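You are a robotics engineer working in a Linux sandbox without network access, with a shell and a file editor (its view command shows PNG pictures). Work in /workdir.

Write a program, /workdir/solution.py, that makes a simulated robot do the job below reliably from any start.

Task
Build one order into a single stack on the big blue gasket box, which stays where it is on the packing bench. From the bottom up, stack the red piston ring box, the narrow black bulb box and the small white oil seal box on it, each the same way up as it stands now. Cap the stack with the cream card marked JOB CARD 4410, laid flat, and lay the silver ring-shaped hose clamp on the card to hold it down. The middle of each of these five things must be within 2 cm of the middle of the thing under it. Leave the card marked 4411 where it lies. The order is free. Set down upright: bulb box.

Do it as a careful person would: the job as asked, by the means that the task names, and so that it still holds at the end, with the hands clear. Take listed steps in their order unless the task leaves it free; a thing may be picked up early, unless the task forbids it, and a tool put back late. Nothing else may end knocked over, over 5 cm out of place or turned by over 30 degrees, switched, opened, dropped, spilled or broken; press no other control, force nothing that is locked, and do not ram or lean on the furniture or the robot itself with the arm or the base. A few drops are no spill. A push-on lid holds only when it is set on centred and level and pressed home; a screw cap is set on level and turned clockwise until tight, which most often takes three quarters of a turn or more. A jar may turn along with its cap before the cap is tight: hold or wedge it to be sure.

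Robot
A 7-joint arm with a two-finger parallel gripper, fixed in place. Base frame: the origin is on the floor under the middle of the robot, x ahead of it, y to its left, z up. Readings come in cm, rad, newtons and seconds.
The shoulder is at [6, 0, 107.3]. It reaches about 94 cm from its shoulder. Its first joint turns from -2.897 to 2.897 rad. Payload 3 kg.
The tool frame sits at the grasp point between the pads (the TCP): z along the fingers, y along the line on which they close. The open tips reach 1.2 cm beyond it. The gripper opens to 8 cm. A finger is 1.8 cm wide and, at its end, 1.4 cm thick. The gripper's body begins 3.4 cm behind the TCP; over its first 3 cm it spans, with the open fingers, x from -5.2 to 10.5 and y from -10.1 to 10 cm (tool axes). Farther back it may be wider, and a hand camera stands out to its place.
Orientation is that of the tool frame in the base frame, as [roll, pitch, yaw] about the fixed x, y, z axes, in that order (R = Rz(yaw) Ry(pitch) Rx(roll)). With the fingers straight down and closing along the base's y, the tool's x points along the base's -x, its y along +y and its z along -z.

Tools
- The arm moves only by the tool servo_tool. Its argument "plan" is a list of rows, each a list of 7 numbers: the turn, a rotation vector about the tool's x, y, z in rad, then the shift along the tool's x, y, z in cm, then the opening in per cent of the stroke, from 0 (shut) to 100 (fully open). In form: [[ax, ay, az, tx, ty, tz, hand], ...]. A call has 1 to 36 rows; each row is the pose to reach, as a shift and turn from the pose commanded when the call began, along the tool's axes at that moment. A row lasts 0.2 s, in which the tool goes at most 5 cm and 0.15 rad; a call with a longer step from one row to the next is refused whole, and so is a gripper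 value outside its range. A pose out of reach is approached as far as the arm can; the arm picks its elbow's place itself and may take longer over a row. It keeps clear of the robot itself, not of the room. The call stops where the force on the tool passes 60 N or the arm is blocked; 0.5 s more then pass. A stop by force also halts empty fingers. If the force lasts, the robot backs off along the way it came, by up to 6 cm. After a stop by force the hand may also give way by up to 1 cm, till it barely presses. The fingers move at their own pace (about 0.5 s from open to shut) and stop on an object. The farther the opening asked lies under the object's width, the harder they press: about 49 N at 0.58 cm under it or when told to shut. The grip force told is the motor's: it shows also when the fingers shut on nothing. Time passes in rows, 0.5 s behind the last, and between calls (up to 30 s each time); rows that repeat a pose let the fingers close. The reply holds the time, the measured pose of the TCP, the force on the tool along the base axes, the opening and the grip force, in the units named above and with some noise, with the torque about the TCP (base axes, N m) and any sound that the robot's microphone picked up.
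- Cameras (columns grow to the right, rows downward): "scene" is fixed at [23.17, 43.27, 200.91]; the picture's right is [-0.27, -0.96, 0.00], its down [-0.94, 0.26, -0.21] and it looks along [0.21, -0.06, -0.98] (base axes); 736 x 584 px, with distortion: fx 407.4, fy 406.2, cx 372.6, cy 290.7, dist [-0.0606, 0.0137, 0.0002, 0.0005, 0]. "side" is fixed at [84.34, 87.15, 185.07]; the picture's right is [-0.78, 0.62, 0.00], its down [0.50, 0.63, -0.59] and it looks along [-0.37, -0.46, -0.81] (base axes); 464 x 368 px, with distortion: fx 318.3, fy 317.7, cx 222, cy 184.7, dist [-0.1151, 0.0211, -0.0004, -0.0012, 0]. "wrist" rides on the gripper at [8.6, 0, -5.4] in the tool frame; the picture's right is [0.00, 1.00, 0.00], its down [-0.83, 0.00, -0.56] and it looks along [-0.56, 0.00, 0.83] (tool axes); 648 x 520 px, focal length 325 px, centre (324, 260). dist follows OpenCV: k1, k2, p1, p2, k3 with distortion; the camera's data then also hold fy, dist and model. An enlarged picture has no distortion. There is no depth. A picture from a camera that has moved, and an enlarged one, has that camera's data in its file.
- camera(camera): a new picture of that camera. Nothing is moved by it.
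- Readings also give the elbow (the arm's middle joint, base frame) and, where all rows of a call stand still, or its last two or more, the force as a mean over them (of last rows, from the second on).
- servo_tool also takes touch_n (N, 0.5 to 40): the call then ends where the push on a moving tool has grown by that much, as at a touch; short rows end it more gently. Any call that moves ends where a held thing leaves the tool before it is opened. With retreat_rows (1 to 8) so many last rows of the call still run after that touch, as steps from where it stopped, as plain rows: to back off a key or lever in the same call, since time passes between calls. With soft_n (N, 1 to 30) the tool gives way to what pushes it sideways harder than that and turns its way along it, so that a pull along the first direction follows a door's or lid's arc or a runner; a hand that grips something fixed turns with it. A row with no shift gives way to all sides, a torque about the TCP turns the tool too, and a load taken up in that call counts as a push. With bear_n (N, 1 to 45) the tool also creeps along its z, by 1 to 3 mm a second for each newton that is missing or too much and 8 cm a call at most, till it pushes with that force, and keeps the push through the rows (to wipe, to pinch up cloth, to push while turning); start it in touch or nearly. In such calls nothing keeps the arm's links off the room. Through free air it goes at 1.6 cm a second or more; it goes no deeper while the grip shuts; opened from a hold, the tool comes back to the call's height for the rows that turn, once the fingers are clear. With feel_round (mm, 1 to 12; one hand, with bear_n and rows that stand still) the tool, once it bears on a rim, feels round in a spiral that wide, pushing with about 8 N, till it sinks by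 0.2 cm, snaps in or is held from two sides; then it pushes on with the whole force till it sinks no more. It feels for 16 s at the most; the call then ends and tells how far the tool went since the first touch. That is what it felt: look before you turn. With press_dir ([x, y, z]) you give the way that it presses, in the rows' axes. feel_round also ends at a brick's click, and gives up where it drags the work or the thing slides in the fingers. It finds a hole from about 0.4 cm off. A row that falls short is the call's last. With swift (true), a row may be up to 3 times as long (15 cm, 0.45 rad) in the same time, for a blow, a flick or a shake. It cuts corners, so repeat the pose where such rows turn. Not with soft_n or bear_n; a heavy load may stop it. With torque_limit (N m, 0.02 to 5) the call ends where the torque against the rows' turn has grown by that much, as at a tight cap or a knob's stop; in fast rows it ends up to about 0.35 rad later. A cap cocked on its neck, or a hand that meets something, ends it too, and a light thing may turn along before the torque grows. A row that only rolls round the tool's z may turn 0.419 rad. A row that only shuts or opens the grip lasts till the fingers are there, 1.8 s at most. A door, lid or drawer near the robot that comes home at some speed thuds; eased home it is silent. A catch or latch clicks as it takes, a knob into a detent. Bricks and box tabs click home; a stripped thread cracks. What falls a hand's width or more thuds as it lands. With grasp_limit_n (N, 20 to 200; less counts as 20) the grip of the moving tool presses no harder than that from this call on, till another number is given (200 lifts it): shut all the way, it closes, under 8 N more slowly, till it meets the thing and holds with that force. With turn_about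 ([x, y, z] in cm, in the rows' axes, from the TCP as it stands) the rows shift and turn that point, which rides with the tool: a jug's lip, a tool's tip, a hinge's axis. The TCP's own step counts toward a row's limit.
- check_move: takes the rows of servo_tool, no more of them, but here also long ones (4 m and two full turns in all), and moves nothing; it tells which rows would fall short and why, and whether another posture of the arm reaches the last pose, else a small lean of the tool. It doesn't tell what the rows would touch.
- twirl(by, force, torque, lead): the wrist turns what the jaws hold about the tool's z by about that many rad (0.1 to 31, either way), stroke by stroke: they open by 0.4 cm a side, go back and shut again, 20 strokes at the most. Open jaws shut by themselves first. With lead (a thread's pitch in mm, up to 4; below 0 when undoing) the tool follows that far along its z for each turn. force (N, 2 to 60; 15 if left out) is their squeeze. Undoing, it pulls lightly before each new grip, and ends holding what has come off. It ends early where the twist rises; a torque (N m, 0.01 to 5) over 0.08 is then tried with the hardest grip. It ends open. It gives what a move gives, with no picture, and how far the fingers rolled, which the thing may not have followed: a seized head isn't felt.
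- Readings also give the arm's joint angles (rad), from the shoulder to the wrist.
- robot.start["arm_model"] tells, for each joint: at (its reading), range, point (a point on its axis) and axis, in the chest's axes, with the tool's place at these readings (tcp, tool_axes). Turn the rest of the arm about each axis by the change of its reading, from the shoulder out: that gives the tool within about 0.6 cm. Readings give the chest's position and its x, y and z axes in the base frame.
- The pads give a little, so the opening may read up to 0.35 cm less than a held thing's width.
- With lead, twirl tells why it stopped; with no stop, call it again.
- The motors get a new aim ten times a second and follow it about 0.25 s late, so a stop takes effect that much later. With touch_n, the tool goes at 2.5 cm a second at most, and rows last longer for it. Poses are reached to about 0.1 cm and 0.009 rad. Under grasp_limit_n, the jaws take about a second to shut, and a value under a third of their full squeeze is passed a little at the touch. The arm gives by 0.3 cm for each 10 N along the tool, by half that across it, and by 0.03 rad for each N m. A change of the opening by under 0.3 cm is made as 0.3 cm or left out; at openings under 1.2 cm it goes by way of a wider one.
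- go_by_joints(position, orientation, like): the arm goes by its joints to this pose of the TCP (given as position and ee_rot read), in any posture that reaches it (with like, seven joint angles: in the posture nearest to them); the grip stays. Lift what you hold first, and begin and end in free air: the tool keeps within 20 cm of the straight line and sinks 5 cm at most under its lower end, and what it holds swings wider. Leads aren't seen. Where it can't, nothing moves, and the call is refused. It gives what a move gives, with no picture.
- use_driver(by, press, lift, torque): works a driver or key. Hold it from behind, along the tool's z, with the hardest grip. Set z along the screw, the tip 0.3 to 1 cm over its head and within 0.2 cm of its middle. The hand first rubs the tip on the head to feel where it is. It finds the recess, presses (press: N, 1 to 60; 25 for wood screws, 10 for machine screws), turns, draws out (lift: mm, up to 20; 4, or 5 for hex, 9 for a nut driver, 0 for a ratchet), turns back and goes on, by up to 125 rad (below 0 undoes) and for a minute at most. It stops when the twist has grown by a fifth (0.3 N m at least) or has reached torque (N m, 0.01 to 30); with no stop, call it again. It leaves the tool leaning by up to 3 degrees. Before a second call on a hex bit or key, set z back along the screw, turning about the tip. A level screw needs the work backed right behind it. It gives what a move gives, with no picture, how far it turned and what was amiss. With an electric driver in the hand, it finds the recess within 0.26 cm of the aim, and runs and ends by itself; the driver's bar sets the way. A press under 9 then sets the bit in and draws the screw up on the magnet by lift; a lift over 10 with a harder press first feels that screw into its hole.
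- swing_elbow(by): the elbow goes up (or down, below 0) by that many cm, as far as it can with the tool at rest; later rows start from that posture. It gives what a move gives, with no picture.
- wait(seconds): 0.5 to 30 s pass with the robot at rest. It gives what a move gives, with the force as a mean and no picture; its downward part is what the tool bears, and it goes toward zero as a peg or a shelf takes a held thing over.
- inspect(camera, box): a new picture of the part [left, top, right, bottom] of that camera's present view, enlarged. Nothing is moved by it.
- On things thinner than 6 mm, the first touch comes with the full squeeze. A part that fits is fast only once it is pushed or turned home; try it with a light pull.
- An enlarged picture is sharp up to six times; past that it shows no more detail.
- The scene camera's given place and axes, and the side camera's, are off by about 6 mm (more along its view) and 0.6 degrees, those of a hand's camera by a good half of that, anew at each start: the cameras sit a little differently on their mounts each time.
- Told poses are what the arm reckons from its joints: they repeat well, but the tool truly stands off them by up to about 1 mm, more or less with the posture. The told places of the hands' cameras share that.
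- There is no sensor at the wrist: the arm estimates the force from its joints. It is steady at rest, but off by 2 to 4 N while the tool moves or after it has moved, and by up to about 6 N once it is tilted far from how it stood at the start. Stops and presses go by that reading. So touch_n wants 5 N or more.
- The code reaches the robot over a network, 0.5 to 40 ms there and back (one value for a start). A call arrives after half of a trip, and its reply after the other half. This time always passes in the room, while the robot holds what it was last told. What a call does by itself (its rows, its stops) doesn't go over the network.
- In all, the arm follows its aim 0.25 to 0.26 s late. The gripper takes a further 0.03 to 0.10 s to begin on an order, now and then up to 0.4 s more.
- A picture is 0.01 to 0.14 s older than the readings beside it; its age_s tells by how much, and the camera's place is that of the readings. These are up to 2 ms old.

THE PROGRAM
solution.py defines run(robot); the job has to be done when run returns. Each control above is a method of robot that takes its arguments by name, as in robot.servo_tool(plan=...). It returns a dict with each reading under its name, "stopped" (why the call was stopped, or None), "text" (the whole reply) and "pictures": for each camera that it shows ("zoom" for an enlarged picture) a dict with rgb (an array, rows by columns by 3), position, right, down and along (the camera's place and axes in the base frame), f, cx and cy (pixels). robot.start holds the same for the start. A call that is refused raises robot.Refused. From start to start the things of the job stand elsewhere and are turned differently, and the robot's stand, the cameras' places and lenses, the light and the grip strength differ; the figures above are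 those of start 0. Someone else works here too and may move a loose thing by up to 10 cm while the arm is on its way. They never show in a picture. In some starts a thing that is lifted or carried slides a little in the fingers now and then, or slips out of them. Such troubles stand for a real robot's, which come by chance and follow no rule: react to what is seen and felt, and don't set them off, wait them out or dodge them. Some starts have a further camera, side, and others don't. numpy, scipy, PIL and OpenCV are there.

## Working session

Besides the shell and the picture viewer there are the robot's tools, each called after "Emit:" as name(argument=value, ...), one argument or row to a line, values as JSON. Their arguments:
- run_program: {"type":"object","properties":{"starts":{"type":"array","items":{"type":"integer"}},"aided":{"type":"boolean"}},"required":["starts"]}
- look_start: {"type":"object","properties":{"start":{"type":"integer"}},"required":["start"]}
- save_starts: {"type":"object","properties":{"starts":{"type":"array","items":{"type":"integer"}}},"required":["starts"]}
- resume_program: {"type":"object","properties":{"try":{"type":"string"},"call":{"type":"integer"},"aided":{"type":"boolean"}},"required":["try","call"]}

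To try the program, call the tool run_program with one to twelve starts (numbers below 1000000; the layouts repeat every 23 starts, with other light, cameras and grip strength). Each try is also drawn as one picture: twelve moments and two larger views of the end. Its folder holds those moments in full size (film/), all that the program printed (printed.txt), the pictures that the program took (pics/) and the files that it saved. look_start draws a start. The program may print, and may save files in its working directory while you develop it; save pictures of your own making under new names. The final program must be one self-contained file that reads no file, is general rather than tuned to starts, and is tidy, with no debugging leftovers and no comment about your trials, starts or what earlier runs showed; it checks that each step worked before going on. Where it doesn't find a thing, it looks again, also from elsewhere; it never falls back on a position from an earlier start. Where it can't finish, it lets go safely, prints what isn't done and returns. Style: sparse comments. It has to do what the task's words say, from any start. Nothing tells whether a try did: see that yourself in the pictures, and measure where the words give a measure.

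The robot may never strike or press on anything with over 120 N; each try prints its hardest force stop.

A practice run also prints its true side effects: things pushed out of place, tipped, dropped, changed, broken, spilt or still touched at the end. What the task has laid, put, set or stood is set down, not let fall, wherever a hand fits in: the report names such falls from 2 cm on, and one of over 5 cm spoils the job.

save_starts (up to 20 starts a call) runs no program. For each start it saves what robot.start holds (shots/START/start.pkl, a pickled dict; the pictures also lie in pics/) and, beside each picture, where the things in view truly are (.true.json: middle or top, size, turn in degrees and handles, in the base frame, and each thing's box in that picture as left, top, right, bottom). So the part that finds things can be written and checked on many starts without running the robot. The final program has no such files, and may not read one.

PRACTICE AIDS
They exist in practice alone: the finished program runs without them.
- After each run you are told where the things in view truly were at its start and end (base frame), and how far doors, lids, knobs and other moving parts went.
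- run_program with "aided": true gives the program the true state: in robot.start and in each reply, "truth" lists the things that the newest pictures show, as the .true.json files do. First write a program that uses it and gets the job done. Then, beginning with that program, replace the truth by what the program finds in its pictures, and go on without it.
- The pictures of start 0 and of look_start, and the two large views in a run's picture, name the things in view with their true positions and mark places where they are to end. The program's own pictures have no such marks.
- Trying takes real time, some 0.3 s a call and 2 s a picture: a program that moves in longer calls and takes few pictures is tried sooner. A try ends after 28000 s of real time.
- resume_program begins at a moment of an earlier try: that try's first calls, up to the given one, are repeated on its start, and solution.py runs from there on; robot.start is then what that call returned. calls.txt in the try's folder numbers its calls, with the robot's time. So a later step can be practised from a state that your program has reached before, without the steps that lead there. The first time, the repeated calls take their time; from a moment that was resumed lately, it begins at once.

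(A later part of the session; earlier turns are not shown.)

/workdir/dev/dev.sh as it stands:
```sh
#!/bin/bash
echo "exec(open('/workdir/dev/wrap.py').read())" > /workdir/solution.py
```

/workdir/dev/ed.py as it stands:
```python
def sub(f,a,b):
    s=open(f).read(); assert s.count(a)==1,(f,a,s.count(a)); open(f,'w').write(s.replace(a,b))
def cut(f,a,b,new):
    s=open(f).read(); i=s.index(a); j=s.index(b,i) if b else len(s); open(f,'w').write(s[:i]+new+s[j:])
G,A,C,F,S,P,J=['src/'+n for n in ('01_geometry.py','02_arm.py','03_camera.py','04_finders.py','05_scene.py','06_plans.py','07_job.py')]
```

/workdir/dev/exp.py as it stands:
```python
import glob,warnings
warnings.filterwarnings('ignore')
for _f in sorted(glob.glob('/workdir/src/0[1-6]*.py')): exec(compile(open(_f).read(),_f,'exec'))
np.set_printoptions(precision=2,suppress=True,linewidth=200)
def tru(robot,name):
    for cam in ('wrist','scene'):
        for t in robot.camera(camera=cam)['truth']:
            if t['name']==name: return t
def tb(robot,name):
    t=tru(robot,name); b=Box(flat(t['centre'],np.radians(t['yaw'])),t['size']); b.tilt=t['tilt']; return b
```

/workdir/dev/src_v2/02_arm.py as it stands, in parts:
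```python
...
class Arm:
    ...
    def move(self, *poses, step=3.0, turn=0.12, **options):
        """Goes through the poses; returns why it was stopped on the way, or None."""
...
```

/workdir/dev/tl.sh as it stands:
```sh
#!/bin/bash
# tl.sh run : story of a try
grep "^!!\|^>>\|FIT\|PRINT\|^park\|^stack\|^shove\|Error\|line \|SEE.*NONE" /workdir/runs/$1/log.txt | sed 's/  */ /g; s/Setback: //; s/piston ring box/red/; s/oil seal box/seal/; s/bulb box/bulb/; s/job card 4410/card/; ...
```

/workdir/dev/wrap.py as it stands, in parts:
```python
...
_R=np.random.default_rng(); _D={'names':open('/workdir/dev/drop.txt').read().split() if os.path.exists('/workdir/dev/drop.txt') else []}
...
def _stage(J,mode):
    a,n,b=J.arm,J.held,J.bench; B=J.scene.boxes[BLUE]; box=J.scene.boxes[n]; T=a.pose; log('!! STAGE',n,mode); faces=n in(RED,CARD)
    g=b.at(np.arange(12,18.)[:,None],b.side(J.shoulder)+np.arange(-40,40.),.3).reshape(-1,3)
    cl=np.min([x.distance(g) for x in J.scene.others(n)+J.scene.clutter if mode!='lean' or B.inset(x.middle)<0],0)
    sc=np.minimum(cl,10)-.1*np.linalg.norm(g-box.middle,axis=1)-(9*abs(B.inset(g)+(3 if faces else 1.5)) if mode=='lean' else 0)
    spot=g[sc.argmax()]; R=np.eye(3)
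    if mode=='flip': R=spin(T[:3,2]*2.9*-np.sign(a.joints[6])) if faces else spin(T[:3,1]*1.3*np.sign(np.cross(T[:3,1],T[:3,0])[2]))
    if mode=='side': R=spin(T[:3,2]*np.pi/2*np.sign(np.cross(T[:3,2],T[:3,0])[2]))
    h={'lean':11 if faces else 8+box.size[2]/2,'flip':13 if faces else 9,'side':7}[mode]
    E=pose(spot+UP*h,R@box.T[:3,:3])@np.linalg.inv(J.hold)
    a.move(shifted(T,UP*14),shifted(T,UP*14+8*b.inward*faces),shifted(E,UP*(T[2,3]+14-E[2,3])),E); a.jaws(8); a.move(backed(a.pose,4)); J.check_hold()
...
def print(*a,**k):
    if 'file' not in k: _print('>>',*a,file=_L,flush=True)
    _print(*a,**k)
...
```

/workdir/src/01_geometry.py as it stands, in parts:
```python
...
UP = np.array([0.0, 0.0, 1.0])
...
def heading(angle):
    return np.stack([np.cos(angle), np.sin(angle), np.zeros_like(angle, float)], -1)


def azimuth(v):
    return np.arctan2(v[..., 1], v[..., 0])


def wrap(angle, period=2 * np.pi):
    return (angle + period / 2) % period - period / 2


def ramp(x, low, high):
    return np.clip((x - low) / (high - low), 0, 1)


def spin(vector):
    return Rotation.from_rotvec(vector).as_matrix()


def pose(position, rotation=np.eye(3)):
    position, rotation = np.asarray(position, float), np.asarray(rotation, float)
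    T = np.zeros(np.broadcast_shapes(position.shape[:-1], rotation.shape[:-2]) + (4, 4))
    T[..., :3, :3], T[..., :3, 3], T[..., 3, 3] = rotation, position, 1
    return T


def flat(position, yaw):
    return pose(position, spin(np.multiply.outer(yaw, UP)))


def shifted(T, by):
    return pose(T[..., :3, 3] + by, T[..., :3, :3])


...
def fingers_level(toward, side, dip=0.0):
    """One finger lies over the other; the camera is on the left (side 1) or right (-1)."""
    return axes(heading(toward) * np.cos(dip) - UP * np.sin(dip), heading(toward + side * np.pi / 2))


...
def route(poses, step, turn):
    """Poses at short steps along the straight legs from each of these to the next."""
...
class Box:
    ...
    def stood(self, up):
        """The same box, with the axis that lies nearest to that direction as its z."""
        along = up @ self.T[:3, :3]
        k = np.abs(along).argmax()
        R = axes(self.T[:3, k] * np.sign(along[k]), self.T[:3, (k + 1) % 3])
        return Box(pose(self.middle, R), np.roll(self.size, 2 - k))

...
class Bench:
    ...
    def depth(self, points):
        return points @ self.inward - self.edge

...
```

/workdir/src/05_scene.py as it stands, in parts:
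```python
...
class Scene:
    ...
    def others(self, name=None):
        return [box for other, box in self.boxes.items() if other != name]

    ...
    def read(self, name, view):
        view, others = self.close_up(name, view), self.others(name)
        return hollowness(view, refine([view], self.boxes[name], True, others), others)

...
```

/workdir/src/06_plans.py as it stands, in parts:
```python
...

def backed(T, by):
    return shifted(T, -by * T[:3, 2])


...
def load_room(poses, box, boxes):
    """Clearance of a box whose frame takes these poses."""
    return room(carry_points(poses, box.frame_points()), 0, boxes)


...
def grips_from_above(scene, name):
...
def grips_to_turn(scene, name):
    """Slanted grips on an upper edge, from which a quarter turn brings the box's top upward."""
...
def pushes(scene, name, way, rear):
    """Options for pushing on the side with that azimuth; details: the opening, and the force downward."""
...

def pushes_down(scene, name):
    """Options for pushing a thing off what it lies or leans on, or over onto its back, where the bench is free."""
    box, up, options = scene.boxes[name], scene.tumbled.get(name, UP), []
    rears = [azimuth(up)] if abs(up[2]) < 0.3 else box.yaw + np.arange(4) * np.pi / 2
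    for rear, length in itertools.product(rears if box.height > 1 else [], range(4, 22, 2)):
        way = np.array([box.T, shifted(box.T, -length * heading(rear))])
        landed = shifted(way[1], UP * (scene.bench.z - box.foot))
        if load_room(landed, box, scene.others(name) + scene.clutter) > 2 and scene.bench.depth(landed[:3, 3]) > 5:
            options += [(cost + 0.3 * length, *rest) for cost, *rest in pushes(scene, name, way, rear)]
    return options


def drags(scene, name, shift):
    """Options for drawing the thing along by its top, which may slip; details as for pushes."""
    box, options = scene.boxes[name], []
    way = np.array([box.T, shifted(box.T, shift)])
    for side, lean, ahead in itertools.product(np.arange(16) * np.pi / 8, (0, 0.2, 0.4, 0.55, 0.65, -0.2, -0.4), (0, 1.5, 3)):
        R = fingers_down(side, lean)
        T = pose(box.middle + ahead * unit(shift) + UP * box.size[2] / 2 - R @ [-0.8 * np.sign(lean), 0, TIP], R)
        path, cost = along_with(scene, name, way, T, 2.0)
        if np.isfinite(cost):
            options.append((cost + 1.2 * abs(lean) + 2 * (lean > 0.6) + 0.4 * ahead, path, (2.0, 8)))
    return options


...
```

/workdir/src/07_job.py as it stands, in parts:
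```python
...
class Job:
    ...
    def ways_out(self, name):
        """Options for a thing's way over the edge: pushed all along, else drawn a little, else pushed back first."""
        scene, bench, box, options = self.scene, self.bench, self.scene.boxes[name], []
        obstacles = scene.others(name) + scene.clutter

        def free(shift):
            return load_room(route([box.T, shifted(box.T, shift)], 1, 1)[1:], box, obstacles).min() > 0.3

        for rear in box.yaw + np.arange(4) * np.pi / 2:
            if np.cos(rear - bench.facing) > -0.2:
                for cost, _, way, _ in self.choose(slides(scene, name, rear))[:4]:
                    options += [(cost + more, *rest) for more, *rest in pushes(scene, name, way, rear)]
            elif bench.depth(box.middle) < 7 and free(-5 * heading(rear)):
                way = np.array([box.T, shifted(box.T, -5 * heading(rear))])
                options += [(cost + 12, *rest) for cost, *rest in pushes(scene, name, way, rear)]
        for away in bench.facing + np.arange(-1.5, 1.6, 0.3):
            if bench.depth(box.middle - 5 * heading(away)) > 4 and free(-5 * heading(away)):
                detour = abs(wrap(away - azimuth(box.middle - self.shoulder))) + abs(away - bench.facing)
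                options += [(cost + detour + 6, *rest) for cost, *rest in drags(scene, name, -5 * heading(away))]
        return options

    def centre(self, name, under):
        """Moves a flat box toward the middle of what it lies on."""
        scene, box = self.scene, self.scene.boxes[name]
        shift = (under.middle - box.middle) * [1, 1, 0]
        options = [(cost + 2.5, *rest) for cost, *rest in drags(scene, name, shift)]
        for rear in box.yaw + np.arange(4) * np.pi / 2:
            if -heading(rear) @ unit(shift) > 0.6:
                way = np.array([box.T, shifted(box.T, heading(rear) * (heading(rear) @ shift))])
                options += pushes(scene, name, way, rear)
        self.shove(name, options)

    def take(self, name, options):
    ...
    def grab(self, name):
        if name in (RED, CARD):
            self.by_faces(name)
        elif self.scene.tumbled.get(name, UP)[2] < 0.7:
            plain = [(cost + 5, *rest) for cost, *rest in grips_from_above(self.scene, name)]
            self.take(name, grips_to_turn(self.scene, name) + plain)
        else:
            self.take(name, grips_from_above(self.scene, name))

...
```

```bash
cd /workdir; grep -A6 "^carry" runs/057_start123/log.txt | sed -n 9,16p | cut -c1-120; cat > solution.py <<'E'
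exec(open('/workdir/dev/exp.py').read())
import pickle
def run(robot):
    a=Arm(robot); a.opening=0
    def rel():
        R=tb(robot,'piston ring box'); print(a.pose[:3,3],round(-np.arcsin(a.pose[2,2]),2),(np.linalg.inv(a.pose)@R.T)[:3,3],R.tilt,a.width,a.squeeze); return R
    R=rel(); T=a.pose; side=np.sign(np.cross(T[:3,2],T[:3,0])[2])
    E=pose([60,21,102.4],fingers_level(1.2,side,.65))
    a.move(shifted(T,UP*9.7),step=2.5,turn=.1); rel()
    print(a.move(E,step=2.5,turn=.1)); rel()
    for k in range(3): a.reading=robot.wait(seconds=5); rel()
E
```

```text
carry
   choose 7 -> 2 cost 1.09 (least 0.31) q [-0.48  0.63  0.09  2.08  1.71  1.44 -1.15] 0.0s
   #119 servo t=205 n=6 p=[65.56 -3.95 92.75] F=[ 2. -1. -4.] w=2.93 g=34 
   #120 servo t=209 n=17 p=[ 60.41  22.03 101.35] F=[-0. -0. -1.] w=2.93 g=35 
   #121 view
   #122 servo t=214 n=21 p=[60.35 22.05 98.42] F=[ 0. -1. -2.] w=2.93 g=35 touch=6 
   #123 servo t=216 n=14 p=[60.34 21.91 97.47] F=[-0. -0. -1.] w=2.93 g=35 touch=6 STOP stopped in row 9: touch
--
```

Emit:
resume_program(
  try="057_start123",
  call=73,
  aided=true,
)

```text
start 123: the program ran to its end; ended at 141 s after 11 calls; force stops 0; side effects: ring box tipped; ring box was dropped, not set down; piston ring box was let fall 11 cm into its place; picture: runs/062_start123/film.png
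truly, at the start (base frame, cm): piston ring box middle [75.5, 10.3, 88.6], turned -174.0 degrees; gasket set box middle [61.0, 23.8, 88.8], turned -117.0 degrees; bulb box middle [50.9, 45.4, 91.1], turned 140.0 degrees; oil seal box middle [29.9, 49.6, 88.6], turned 71.0 degrees; job card middle [36.1, 61.1, 87.1], turned -51.0 degrees; hose clamp middle [41.1, 46.4, 87.7], turned 160.0 degrees
truly, at the end (base frame, cm): piston ring box middle [76.1, 13.8, 88.6], turned 74.0 degrees; gasket set box middle [61.0, 23.8, 88.8], turned -117.0 degrees; bulb box middle [50.9, 45.4, 91.1], turned 140.0 degrees; oil seal box middle [29.9, 49.6, 88.6], turned 71.0 degrees; job card middle [36.1, 61.1, 87.1], turned -51.0 degrees; hose clamp middle [41.1, 46.4, 87.7], turned 160.0 degrees; packing bench top centre drawer middle [70.7, 31.2, 74.6], slid to 0.0 (shut 0.0, open 40.0); shipping box middle [74.0, 49.4, 93.6], turned -51.0 degrees; label printer print button middle [104.1, 11.2, 96.9], slid to -0.0 (shut 0.0, open 0.6); packing bench middle centre drawer middle [70.7, 31.2, 63.1], slid to 0.0 (shut 0.0, open 40.0)
truly, parts that move: label printer print button slides from 0 (shut) to 6 (open) mm: -0 at the start, -0 to -0 on the way, -0 at the end; label printer lid turns from 0 (shut) to 95 (open) degrees: -0 at the start, -0 to -0 on the way, -0 at the end; packing bench top centre drawer slides from 0 (shut) to 400 (open) mm: 0 at the start, 0 to 0 on the way, 0 at the end; packing bench middle centre drawer slides from 0 (shut) to 400 (open) mm: 0 at the start, 0 to 0 on the way, 0 at the end; packing bench bottom centre drawer slides from 0 (shut) to 400 (open) mm: 0 at the start, 0 to 0 on the way, 0 at the end
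[66.52 -5.25 92.71] -0.01 [-0.05 -0.04  4.41] 1 2.93 34.7
[ 66.5   -5.21 102.41] -0.01 [-0.   -0.04  4.33] 1 2.93 34.2
stopped in row 8: the held thing left the tool; the commanded pose is now the measured one
[ 61.91  13.47 102.42] 0.47 [-12.49  -9.74  11.9 ] 180 1.07 0.1
[ 61.91  13.46 102.4 ] 0.47 [-12.49  -9.72  11.89] 180 0.0 19.5
[ 61.91  13.46 102.4 ] 0.47 [-12.49  -9.72  11.89] 180 0.0 19.1
[ 61.91  13.46 102.4 ] 0.47 [-12.49  -9.72  11.89] 180 0.0 19.3
```

```bash
cd /workdir && cat > solution.py <<'E'
exec(open('/workdir/dev/exp.py').read())
import pickle
def run(robot):
    a=Arm(robot); a.opening=0
    def rel():
        R=tb(robot,'piston ring box'); print(a.pose[:3,3],round(-np.arcsin(a.pose[2,2]),2),(np.linalg.inv(a.pose)@R.T)[:3,3],R.tilt,a.width,a.squeeze,a.joints[4:]); return R
    T=a.pose; side=np.sign(np.cross(T[:3,2],T[:3,0])[2])
    E=pose([60,21,102.4],fingers_level(1.2,side,.65))
    a.move(shifted(T,UP*9.7),step=2.5,turn=.1)
    print(a.move(pose(a.pose[:3,3],E[:3,:3]),turn=.06)); rel()
    for p in route([a.pose,E],3,1)[1:]:
        s=a.move(p,step=2.5,turn=.1); rel()
        if s or a.width<2: break
E
```

```text
(no output)
```

Emit:
resume_program(
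  try="057_start123",
  call=73,
  aided=true,
)

```text
start 123: the program ran to its end; ended at 131 s after 13 calls; force stops 0; side effects: ring box tipped; ring box was dropped, not set down; piston ring box was let fall 6 cm into its place; picture: runs/063_start123/film.png
truly, at the start (base frame, cm): piston ring box middle [75.5, 10.3, 88.6], turned -174.0 degrees; gasket set box middle [61.0, 23.8, 88.8], turned -117.0 degrees; bulb box middle [50.9, 45.4, 91.1], turned 140.0 degrees; oil seal box middle [29.9, 49.6, 88.6], turned 71.0 degrees; job card middle [36.1, 61.1, 87.1], turned -51.0 degrees; hose clamp middle [41.1, 46.4, 87.7], turned 160.0 degrees
truly, at the end (base frame, cm): piston ring box middle [73.5, 4.9, 92.1], turned -123.0 degrees; gasket set box middle [61.0, 23.8, 88.8], turned -117.0 degrees; bulb box middle [50.9, 45.4, 91.1], turned 140.0 degrees; oil seal box middle [29.9, 49.6, 88.6], turned 71.0 degrees; job card middle [36.1, 61.1, 87.1], turned -51.0 degrees; hose clamp middle [41.1, 46.4, 87.7], turned 160.0 degrees; packing bench top centre drawer middle [70.7, 31.2, 74.6], slid to 0.0 (shut 0.0, open 40.0); label printer print button middle [104.1, 11.2, 96.9], slid to -0.0 (shut 0.0, open 0.6); shipping box middle [74.0, 49.4, 93.6], turned -51.0 degrees
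truly, parts that move: packing bench top centre drawer slides from 0 (shut) to 400 (open) mm: 0 at the start, 0 to 0 on the way, 0 at the end; label printer print button slides from 0 (shut) to 6 (open) mm: -0 at the start, -0 to -0 on the way, -0 at the end
None
[ 66.58  -5.25 102.47] 0.65 [-0.04  0.    4.41] 38 2.93 34.2 [ 1.09  1.16 -0.55]
[ 65.88  -2.56 102.46] 0.65 [ 0.02 -0.07  4.31] 38 2.93 34.2 [ 1.11  1.11 -0.54]
[ 65.24   0.   102.48] 0.65 [-0.01 -0.05  4.36] 38 2.93 33.5 [ 1.13  1.07 -0.53]
[ 64.7    2.58 102.43] 0.65 [ 0.06 -0.09  4.39] 38 2.93 34.3 [ 1.16  1.03 -0.53]
[ 63.83   5.26 102.38] 0.65 [-0.   -0.03  4.39] 38 2.93 34.1 [ 1.19  0.98 -0.52]
[ 63.33   7.87 102.47] 0.65 [-10.6   -7.67   6.97] 88 1.59 0.0 [ 1.21  0.94 -0.5 ]
```

```bash
cd /workdir && sed -i 's/fingers_level(1.2,side,.65)/fingers_level(1.2,side,0)/; s/route(\[a.pose,E\],3,1)/route([a.pose,E],9,1)/; s/,a.joints\[4:\]//' solution.py && cat >> solution.py <<'E'
    if a.width>2:
        print(a.move(pose(a.pose[:3,3],fingers_level(1.2,side,.4)),turn=.06)); rel()
E
```

```text
(no output)
```

Emit:
resume_program(
  try="057_start123",
  call=73,
  aided=true,
)

```text
start 123: the program crashed; ended at 126 s after 8 calls; force stops 0; side effects: ring box tipped; ring box was dropped, not set down; piston ring box was let fall 12 cm into its place; picture: runs/064_start123/film.png
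truly, at the start (base frame, cm): piston ring box middle [75.5, 10.3, 88.6], turned -174.0 degrees; gasket set box middle [61.0, 23.8, 88.8], turned -117.0 degrees; bulb box middle [50.9, 45.4, 91.1], turned 140.0 degrees; oil seal box middle [29.9, 49.6, 88.6], turned 71.0 degrees; job card middle [36.1, 61.1, 87.1], turned -51.0 degrees; hose clamp middle [41.1, 46.4, 87.7], turned 160.0 degrees
truly, at the end (base frame, cm): 
truly, parts that move: packing bench top centre drawer slides from 0 (shut) to 400 (open) mm: 0 at the start, 0 to 0 on the way, 0 at the end; label printer print button slides from 0 (shut) to 6 (open) mm: -0 at the start, -0 to -0 on the way, -0 at the end
None
[ 66.56  -5.21 102.46] 0.0 [-0.04 -0.06  4.42] 1 2.93 34.2
[ 64.87   1.36 102.43] 0.0 [-0.05 -0.03  4.36] 1 2.93 34.2
Traceback (most recent call last):
  File "solution.py", line 12, in run
    s=a.move(p,step=2.5,turn=.1); rel()
                                  ~~~^^
  File "solution.py", line 6, in rel
    R=tb(robot,'piston ring box'); print(a.pose[:3,3],round(-np.arcsin(a.pose[2,2]),2),(np.linalg.inv(a.pose)@R.T)[:3,3],R.tilt,a.width,a.squeeze); return R
  File "<string>", line 10, in tb
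TypeError: 'NoneType' object is not subscriptable
```

```bash
cd /workdir; dev/dev.sh; echo "piston:flip oil:flip:lean:lean job:flip:lean" > dev/drop.txt
```

```text
(no output)
```

Emit:
run_program(
  starts=[136,137,138],
  aided=true,
)

```text
start 136: the program ran to its end; ended at 1014 s after 605 calls; force stops 0; side effects: none; picture: runs/065_start136/film.png
truly, at the start (base frame, cm): piston ring box middle [76.3, 1.2, 90.5], turned 138.0 degrees; gasket set box middle [52.9, 23.7, 90.7], turned 118.0 degrees; bulb box middle [30.7, 45.7, 93.0], turned 118.0 degrees; oil seal box middle [37.1, 34.6, 90.5], turned 60.0 degrees; job card middle [26.9, 64.5, 89.0], turned -48.0 degrees; hose clamp middle [42.8, 47.7, 89.6], turned -175.0 degrees
truly, at the end (base frame, cm): piston ring box middle [52.3, 24.0, 94.0], turned 8.0 degrees; gasket set box middle [52.9, 23.7, 90.7], turned 118.0 degrees; bulb box middle [52.3, 24.1, 99.5], turned 118.0 degrees; oil seal box middle [52.4, 24.1, 105.0], turned -117.0 degrees; job card middle [52.4, 23.8, 106.5], turned 52.0 degrees; hose clamp middle [52.0, 23.8, 107.1], turned -175.0 degrees; shipping box middle [65.3, 54.4, 95.5], turned -48.0 degrees
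truly, parts that move: packing bench top centre drawer slides from 0 (shut) to 400 (open) mm: 0 at the start, 0 to 0 on the way, 0 at the end; label printer print button slides from 0 (shut) to 6 (open) mm: -0 at the start, -0 to -0 on the way, -0 at the end; label printer lid turns from 0 (shut) to 95 (open) degrees: -0 at the start, -0 to -0 on the way, -0 at the end; packing bench middle centre drawer slides from 0 (shut) to 400 (open) mm: 0 at the start, 0 to 0 on the way, 0 at the end; packing bench top left drawer slides from 0 (shut) to 400 (open) mm: 0 at the start, 0 to 0 on the way, 0 at the end; packing bench middle left drawer slides from 0 (shut) to 400 (open) mm: 0 at the start, 0 to 0 on the way, 0 at the end
Setback: the piston ring box isn't in the hand.
Setback: the piston ring box seems to have been moved.
Setback: the oil seal box isn't in the hand.
Setback: the oil seal box seems to have been moved.
Setback: the job card 4410 isn't in the hand.

start 137: the program ran to its end; ended at 404 s after 189 calls; force stops 0; side effects: ring box tipped; ring box was dropped, not set down; piston ring box was let fall 6 cm into its place; picture: runs/065_start137/film.png
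truly, at the start (base frame, cm): piston ring box middle [81.1, 22.1, 89.2], turned -122.0 degrees; gasket set box middle [67.5, 32.5, 89.4], turned -122.0 degrees; bulb box middle [38.6, 42.5, 91.7], turned -83.0 degrees; oil seal box middle [55.4, 47.0, 89.2], turned -59.0 degrees; job card middle [31.4, 66.5, 87.7], turned -41.0 degrees; hose clamp middle [38.5, 70.3, 88.3], turned -52.0 degrees; job card middle [18.5, 77.7, 87.7], turned -41.0 degrees
truly, at the end (base frame, cm): piston ring box middle [83.8, 27.4, 92.7], turned -121.0 degrees; gasket set box middle [67.5, 32.5, 89.4], turned -122.0 degrees; bulb box middle [38.6, 42.5, 91.7], turned -83.0 degrees; oil seal box middle [55.4, 47.0, 89.2], turned -59.0 degrees; job card middle [31.4, 66.5, 87.7], turned -41.0 degrees; hose clamp middle [38.5, 70.3, 88.3], turned -52.0 degrees
truly, parts that move: label printer print button slides from 0 (shut) to 6 (open) mm: -0 at the start, -0 to -0 on the way, -0 at the end; label printer lid turns from 0 (shut) to 95 (open) degrees: -0 at the start, -0 to -0 on the way, -0 at the end; packing bench top centre drawer slides from 0 (shut) to 400 (open) mm: 0 at the start, 0 to 0 on the way, 0 at the end; packing bench middle centre drawer slides from 0 (shut) to 400 (open) mm: 0 at the start, 0 to 0 on the way, 0 at the end; packing bench bottom centre drawer slides from 0 (shut) to 400 (open) mm: 0 at the start, 0 to 0 on the way, 0 at the end
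Setback: the piston ring box isn't in the hand.
Setback: no way to slide the piston ring box.
Setback: no way to slide the piston ring box.
Setback: no way to slide the piston ring box.
Setback: no way to slide the piston ring box.
Setback: no way to slide the piston ring box.
Setback: no way to slide the piston ring box.
Setback: no way to slide the piston ring box.
Not done: the piston ring box isn't seen to lie upright and centred on the gasket box.
Not done: the bulb box isn't seen to lie upright and centred on the piston ring box.
Not done: the oil seal box isn't seen to lie upright and centred on the bulb box.
Not done: the job card 4410 isn't seen to lie upright and centred on the oil seal box.
Not done: the hose clamp isn't seen to lie upright and centred on the job card 4410.

start 138: the program ran to its end; ended at 397 s after 184 calls; force stops 0; side effects: ring box tipped; ring box was dropped, not set down; piston ring box was let fall 6 cm into its place; picture: runs/065_start138/film.png
truly, at the start (base frame, cm): piston ring box middle [85.2, 9.1, 89.8], turned 6.0 degrees; gasket set box middle [59.5, 41.9, 90.1], turned 18.0 degrees; bulb box middle [18.7, 75.5, 92.3], turned 28.0 degrees; oil seal box middle [41.1, 60.1, 89.8], turned -69.0 degrees; job card middle [32.4, 76.9, 88.3], turned -45.0 degrees; hose clamp middle [47.2, 66.6, 88.9], turned 48.0 degrees
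truly, at the end (base frame, cm): piston ring box middle [86.2, 20.2, 93.3], turned 58.0 degrees; gasket set box middle [59.5, 41.9, 90.1], turned 18.0 degrees; bulb box middle [18.7, 75.5, 92.3], turned 28.0 degrees; oil seal box middle [41.1, 60.1, 89.8], turned -69.0 degrees; job card middle [32.4, 76.9, 88.3], turned -45.0 degrees; hose clamp middle [47.2, 66.6, 88.9], turned 48.0 degrees
truly, parts that move: label printer print button slides from 0 (shut) to 6 (open) mm: -0 at the start, -0 to -0 on the way, -0 at the end; label printer lid turns from 0 (shut) to 95 (open) degrees: -0 at the start, -0 to -0 on the way, -0 at the end; packing bench top centre drawer slides from 0 (shut) to 400 (open) mm: 0 at the start, 0 to 0 on the way, 0 at the end
Setback: the piston ring box isn't in the hand.
Setback: no way to slide the piston ring box.
Setback: no way to slide the piston ring box.
Setback: no way to slide the piston ring box.
Setback: no way to slide the piston ring box.
Setback: no way to slide the piston ring box.
Setback: no way to slide the piston ring box.
Setback: no way to slide the piston ring box.
Not done: the piston ring box isn't seen to lie upright and centred on the gasket box.
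Not done: the bulb box isn't seen to lie upright and centred on the piston ring box.
Not done: the oil seal box isn't seen to lie upright and centred on the bulb box.
Not done: the job card 4410 isn't seen to lie upright and centred on the oil seal box.
Not done: the hose clamp isn't seen to lie upright and centred on the job card 4410.
```

```bash
cd /workdir && dev/tl.sh 065_start136 60 | grep -v "^stack\|SEE"; for s in 137 138; do echo == $s; dev/tl.sh 065_start$s 10 | grep "FIT\|PRINT"; grep -m1 -B6 "no way" runs/065_start$s/log.txt | grep "view\|choose"; done
```

```text
shove red
!! STAGE red flip
>> the red isn't in the hand.
 FIT red [77.16 6.62 93.98] [10. 3. 10.] tilt 1 truth ([77.2, 6.6, 94.0], 90) 14s
 PRINT 0.160 [-0.55 -0.84 -0.01]
shove red
 FIT red [79.13 10.16 92.36] [10. 10. 3.] tilt 26 truth ([79.2, 10.2, 92.4], 25) 13s
 PRINT 0.148 [-0.34 -0.27 0.9 ]
shove red
>> the red seems to have been moved.
 FIT red [79.12 10.17 92.33] [10. 10. 3.] tilt 25 truth ([79.2, 10.2, 92.4], 25) 13s
 PRINT 0.148 [-0.32 -0.28 0.91]
shove red
 FIT red [78.89 9.81 90.55] [10. 10. 3.] tilt 5 truth ([78.9, 9.8, 90.5], 0) 13s
 PRINT 0.142 [-0.08 -0.03 1. ]
      2 shove red
!! STAGE seal flip
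>> the seal isn't in the hand.
 FIT seal [38.56 47.95 91.07] [7.03 7.02 3. ] tilt 13 truth ([38.6, 48.0, 91.2], 168) 6s
 PRINT 0.0 [-0.19 0.12 0.97]
park seal
 FIT seal [32.79 47.82 92.37] [7.02 3. 7.03] tilt 1 truth ([32.9, 47.9, 92.5], 90) 6s
 PRINT 0.147 [-0.74 -0.67 0.02]
park seal
>> the seal seems to have been moved.
 FIT seal [32.84 47.88 92.39] [3. 7.03 7.02] tilt 0 truth ([32.9, 47.9, 92.5], 90) 6s
 PRINT 0.152 [-0.75 -0.67 0.01]
park seal
 FIT seal [31.71 46.9 90.38] [7.03 7.02 3. ] tilt 1 truth ([31.7, 46.9, 90.5], 0) 6s
 PRINT 0.156 [-0.01 -0.01 1. ]
shove card
!! STAGE card flip
>> the card isn't in the hand.
 FIT card [21.91 59.48 88.96] [12.74 7.66 0.05] tilt 0 truth ([21.9, 59.5, 89.0], 180) 2s
 PRINT 0.0 [-0. 0. 1.]
shove card
 FIT card [17.09 54.11 88.96] [12.74 7.66 0.05] tilt 0 truth ([17.1, 54.1, 89.0], 180) 2s
 PRINT 0.0 [0. 0. 1.]
 FIT card [ 52.37 23.74 106.43] [12.74 7.66 0.05] tilt 0 truth ([52.4, 23.8, 106.5], 0) 2s
 PRINT 0.142 [-0.01 -0. 1. ]
== 137
 FIT red [83.76 27.41 92.62] [ 3. 10. 10.] tilt 1 truth ([83.8, 27.4, 92.7], 90) 14s
 PRINT 0.150 [-0.51 -0.86 -0. ]
 FIT red [83.73 27.45 92.62] [10. 3. 10.] tilt 1 truth ([83.8, 27.4, 92.7], 90) 13s
   #86 view
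== 138
 FIT red [86.17 20.23 93.27] [ 3. 10. 10.] tilt 0 truth ([86.2, 20.2, 93.3], 90) 14s
 PRINT 0.152 [-0.53 -0.85 -0. ]
 FIT red [86.15 20.28 93.24] [10. 3. 10.] tilt 1 truth ([86.2, 20.2, 93.3], 90) 14s
   #81 view
   choose 20 -> 0 [] 0.1s
```

```bash
cd /workdir && python - <<'E'
import sys; sys.path.insert(0,'dev')
from ed import *
cut(P,'def pushes_down','def drags','''def pushes_down(scene, name):
    """Options for pushing a thing off what it lies or leans on, or for tipping it over where it stands on edge."""
    box, up, options = scene.boxes[name], scene.tumbled.get(name, UP), []
    lying, obstacles = box.stood(up), scene.others(name) + scene.clutter
    if abs(up[2]) < 0.3:
        ways = [(0, azimuth(up), 5, 7), (2, azimuth(-up), 5, 7)]
    else:
        ways = [(0.3 * far, box.yaw + k * np.pi / 2, far, far) for k in range(4) for far in range(4, 22, 2)]
    for cost, rear, length, far in ways:
        landed = flat([*(box.middle - far * heading(rear))[:2], scene.bench.z + lying.size[2] / 2], box.yaw)
        clear = load_room(landed, lying, obstacles)
        if box.height > 1 and scene.bench.depth(landed[:3, 3]) > 4 and (clear > 1 or far > length):
            way = np.array([box.T, shifted(box.T, -length * heading(rear))])
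            options += dearer(pushes(scene, name, way, rear), cost + 4 * ramp(clear, 2, -1))
    return options


''')
sub(P,'''def backed(T, by):''','''def dearer(options, by):
    return [(cost + by, poses, details) for cost, poses, details in options]


def backed(T, by):''')
sub(J,'[(cost + more, *rest) for more, *rest in pushes(scene, name, way, rear)]','dearer(pushes(scene, name, way, rear), cost)')
sub(J,'[(cost + 12, *rest) for cost, *rest in pushes(scene, name, way, rear)]','dearer(pushes(scene, name, way, rear), 12)')
sub(J,'[(cost + detour + 6, *rest) for cost, *rest in drags(scene, name, -5 * heading(away))]','dearer(drags(scene, name, -5 * heading(away)), detour + 6)')
sub(J,'[(cost + 2.5, *rest) for cost, *rest in drags(scene, name, shift)]','dearer(drags(scene, name, shift), 2.5)')
sub(J,'''            plain = [(cost + 5, *rest) for cost, *rest in grips_from_above(self.scene, name)]
            self.take(name, grips_to_turn(self.scene, name) + plain)''','''            self.take(name, grips_to_turn(self.scene, name) + dearer(grips_from_above(self.scene, name), 5))''')
W='dev/wrap.py'
sub(W,"    if mode=='side':","    if mode=='tumble': R=spin(np.cross(UP,T[:3,2])*_R.uniform(.2,.65))\n    if mode=='side':")
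sub(W,"'side':7}","'side':7,'tumble':13}")
sub(W,'np.arange(12,18.)',"(np.arange(12,18.)-6*(mode=='tumble'))")
E
echo "piston:tumble oil:lean job:lean" > dev/drop.txt
```

```text
(no output)
```

Emit:
run_program(
  starts=[137,139,140],
  aided=true,
)

```text
start 137: the program ran to its end; ended at 415 s after 278 calls; force stops 1, the hardest at 60 N; side effects: seal box was dropped, not set down; picture: runs/066_start137/film.png
truly, at the start (base frame, cm): piston ring box middle [81.1, 22.1, 89.2], turned -122.0 degrees; gasket set box middle [67.5, 32.5, 89.4], turned -122.0 degrees; bulb box middle [38.6, 42.5, 91.7], turned -83.0 degrees; oil seal box middle [55.4, 47.0, 89.2], turned -59.0 degrees; job card middle [31.4, 66.5, 87.7], turned -41.0 degrees; hose clamp middle [38.5, 70.3, 88.3], turned -52.0 degrees; job card middle [18.5, 77.7, 87.7], turned -41.0 degrees
truly, at the end (base frame, cm): piston ring box middle [67.5, 32.5, 92.7], turned -62.0 degrees; gasket set box middle [67.5, 32.5, 89.4], turned -122.0 degrees; bulb box middle [67.6, 32.5, 98.2], turned -81.0 degrees; oil seal box middle [61.5, 42.0, 91.2], turned -56.0 degrees; job card middle [31.4, 66.5, 87.7], turned -41.0 degrees; hose clamp middle [38.5, 70.3, 88.3], turned -52.0 degrees; shipping box middle [70.7, 61.5, 94.2], turned -41.0 degrees
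truly, parts that move: label printer print button slides from 0 (shut) to 6 (open) mm: -0 at the start, -0 to -0 on the way, -0 at the end; label printer lid turns from 0 (shut) to 95 (open) degrees: -0 at the start, -0 to -0 on the way, -0 at the end; packing bench top centre drawer slides from 0 (shut) to 400 (open) mm: 0 at the start, 0 to 0 on the way, 0 at the end; packing bench middle centre drawer slides from 0 (shut) to 400 (open) mm: 0 at the start, 0 to 0 on the way, 0 at the end; packing bench bottom centre drawer slides from 0 (shut) to 400 (open) mm: 0 at the start, 0 to 0 on the way, 0 at the end
Setback: the piston ring box isn't in the hand.
Setback: the oil seal box isn't in the hand.
Setback: no way to take the oil seal box.
Setback: no way to take the oil seal box.
Setback: no way to take the oil seal box.
Setback: no way to take the oil seal box.
Setback: no way to take the oil seal box.
Setback: no way to take the oil seal box.
Setback: no way to take the oil seal box.
Setback: no way to take the oil seal box.
Not done: the oil seal box isn't seen to lie upright and centred on the bulb box.
Not done: the job card 4410 isn't seen to lie upright and centred on the oil seal box.
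Not done: the hose clamp isn't seen to lie upright and centred on the job card 4410.

start 139: the program ran to its end; ended at 951 s after 611 calls; force stops 0; side effects: none; picture: runs/066_start139/film.png
truly, at the start (base frame, cm): piston ring box middle [66.0, 23.3, 88.7], turned -102.0 degrees; gasket set box middle [58.2, 40.4, 89.0], turned 48.0 degrees; bulb box middle [53.7, 58.5, 91.2], turned 34.0 degrees; oil seal box middle [47.1, 49.7, 88.7], turned 123.0 degrees; job card middle [30.8, 73.9, 87.3], turned -48.0 degrees; hose clamp middle [35.4, 81.3, 87.8], turned 176.0 degrees
truly, at the end (base frame, cm): piston ring box middle [58.0, 40.6, 92.2], turned -9.0 degrees; gasket set box middle [58.2, 40.4, 89.0], turned 48.0 degrees; bulb box middle [58.2, 40.6, 97.7], turned 12.0 degrees; oil seal box middle [58.1, 40.6, 103.2], turned -27.0 degrees; job card middle [58.2, 40.7, 104.8], turned -21.0 degrees; hose clamp middle [57.8, 40.9, 105.4], turned 154.0 degrees; shipping box middle [69.2, 64.0, 93.7], turned -48.0 degrees
truly, parts that move: label printer print button slides from 0 (shut) to 6 (open) mm: -0 at the start, -0 to -0 on the way, -0 at the end; packing bench top centre drawer slides from 0 (shut) to 400 (open) mm: 0 at the start, 0 to 0 on the way, 0 at the end; label printer lid turns from 0 (shut) to 95 (open) degrees: -0 at the start, -0 to -0 on the way, -0 at the end; packing bench middle centre drawer slides from 0 (shut) to 400 (open) mm: 0 at the start, 0 to 0 on the way, 0 at the end; bottom right small parts cabinet drawer slides from 0 (shut) to 125 (open) mm: 0 at the start, 0 to 0 on the way, 0 at the end; third right small parts cabinet drawer slides from 0 (shut) to 125 (open) mm: 0 at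 the start, 0 to 0 on the way, 0 at the end; packing bench top left drawer slides from 0 (shut) to 400 (open) mm: 0 at the start, 0 to 0 on the way, 0 at the end
Setback: the piston ring box isn't in the hand.
Setback: the oil seal box isn't in the hand.
Setback: the oil seal box seems to have been moved.
Setback: the job card 4410 isn't in the hand.

start 140: the program ran to its end; ended at 388 s after 189 calls; force stops 0; side effects: ring box tipped; ring box was dropped, not set down; piston ring box was let fall 8 cm into its place; picture: runs/066_start140/film.png
truly, at the start (base frame, cm): piston ring box middle [81.9, 20.8, 90.1], turned -56.0 degrees; gasket set box middle [60.1, 40.1, 90.4], turned 7.0 degrees; bulb box middle [21.3, 69.2, 92.6], turned -168.0 degrees; oil seal box middle [49.6, 62.2, 90.1], turned 107.0 degrees; job card middle [28.8, 76.4, 88.7], turned -42.0 degrees; hose clamp middle [38.1, 70.6, 89.2], turned -44.0 degrees
truly, at the end (base frame, cm): piston ring box middle [79.0, 19.5, 93.6], turned -38.0 degrees; gasket set box middle [60.1, 40.1, 90.4], turned 7.0 degrees; bulb box middle [21.3, 69.2, 92.6], turned -168.0 degrees; oil seal box middle [49.6, 62.2, 90.1], turned 107.0 degrees; job card middle [28.8, 76.4, 88.7], turned -42.0 degrees; hose clamp middle [38.1, 70.6, 89.2], turned -44.0 degrees
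truly, parts that move: label printer print button slides from 0 (shut) to 6 (open) mm: -0 at the start, -0 to -0 on the way, -0 at the end; label printer lid turns from 0 (shut) to 95 (open) degrees: -0 at the start, -0 to -0 on the way, -0 at the end; packing bench top centre drawer slides from 0 (shut) to 400 (open) mm: 0 at the start, 0 to 0 on the way, 0 at the end
Setback: the piston ring box isn't in the hand.
Setback: no way to slide the piston ring box.
Setback: no way to slide the piston ring box.
Setback: no way to slide the piston ring box.
Setback: no way to slide the piston ring box.
Setback: no way to slide the piston ring box.
Setback: no way to slide the piston ring box.
Setback: no way to slide the piston ring box.
Not done: the piston ring box isn't seen to lie upright and centred on the gasket box.
Not done: the bulb box isn't seen to lie upright and centred on the piston ring box.
Not done: the oil seal box isn't seen to lie upright and centred on the bulb box.
Not done: the job card 4410 isn't seen to lie upright and centred on the oil seal box.
Not done: the hose clamp isn't seen to lie upright and centred on the job card 4410.
```

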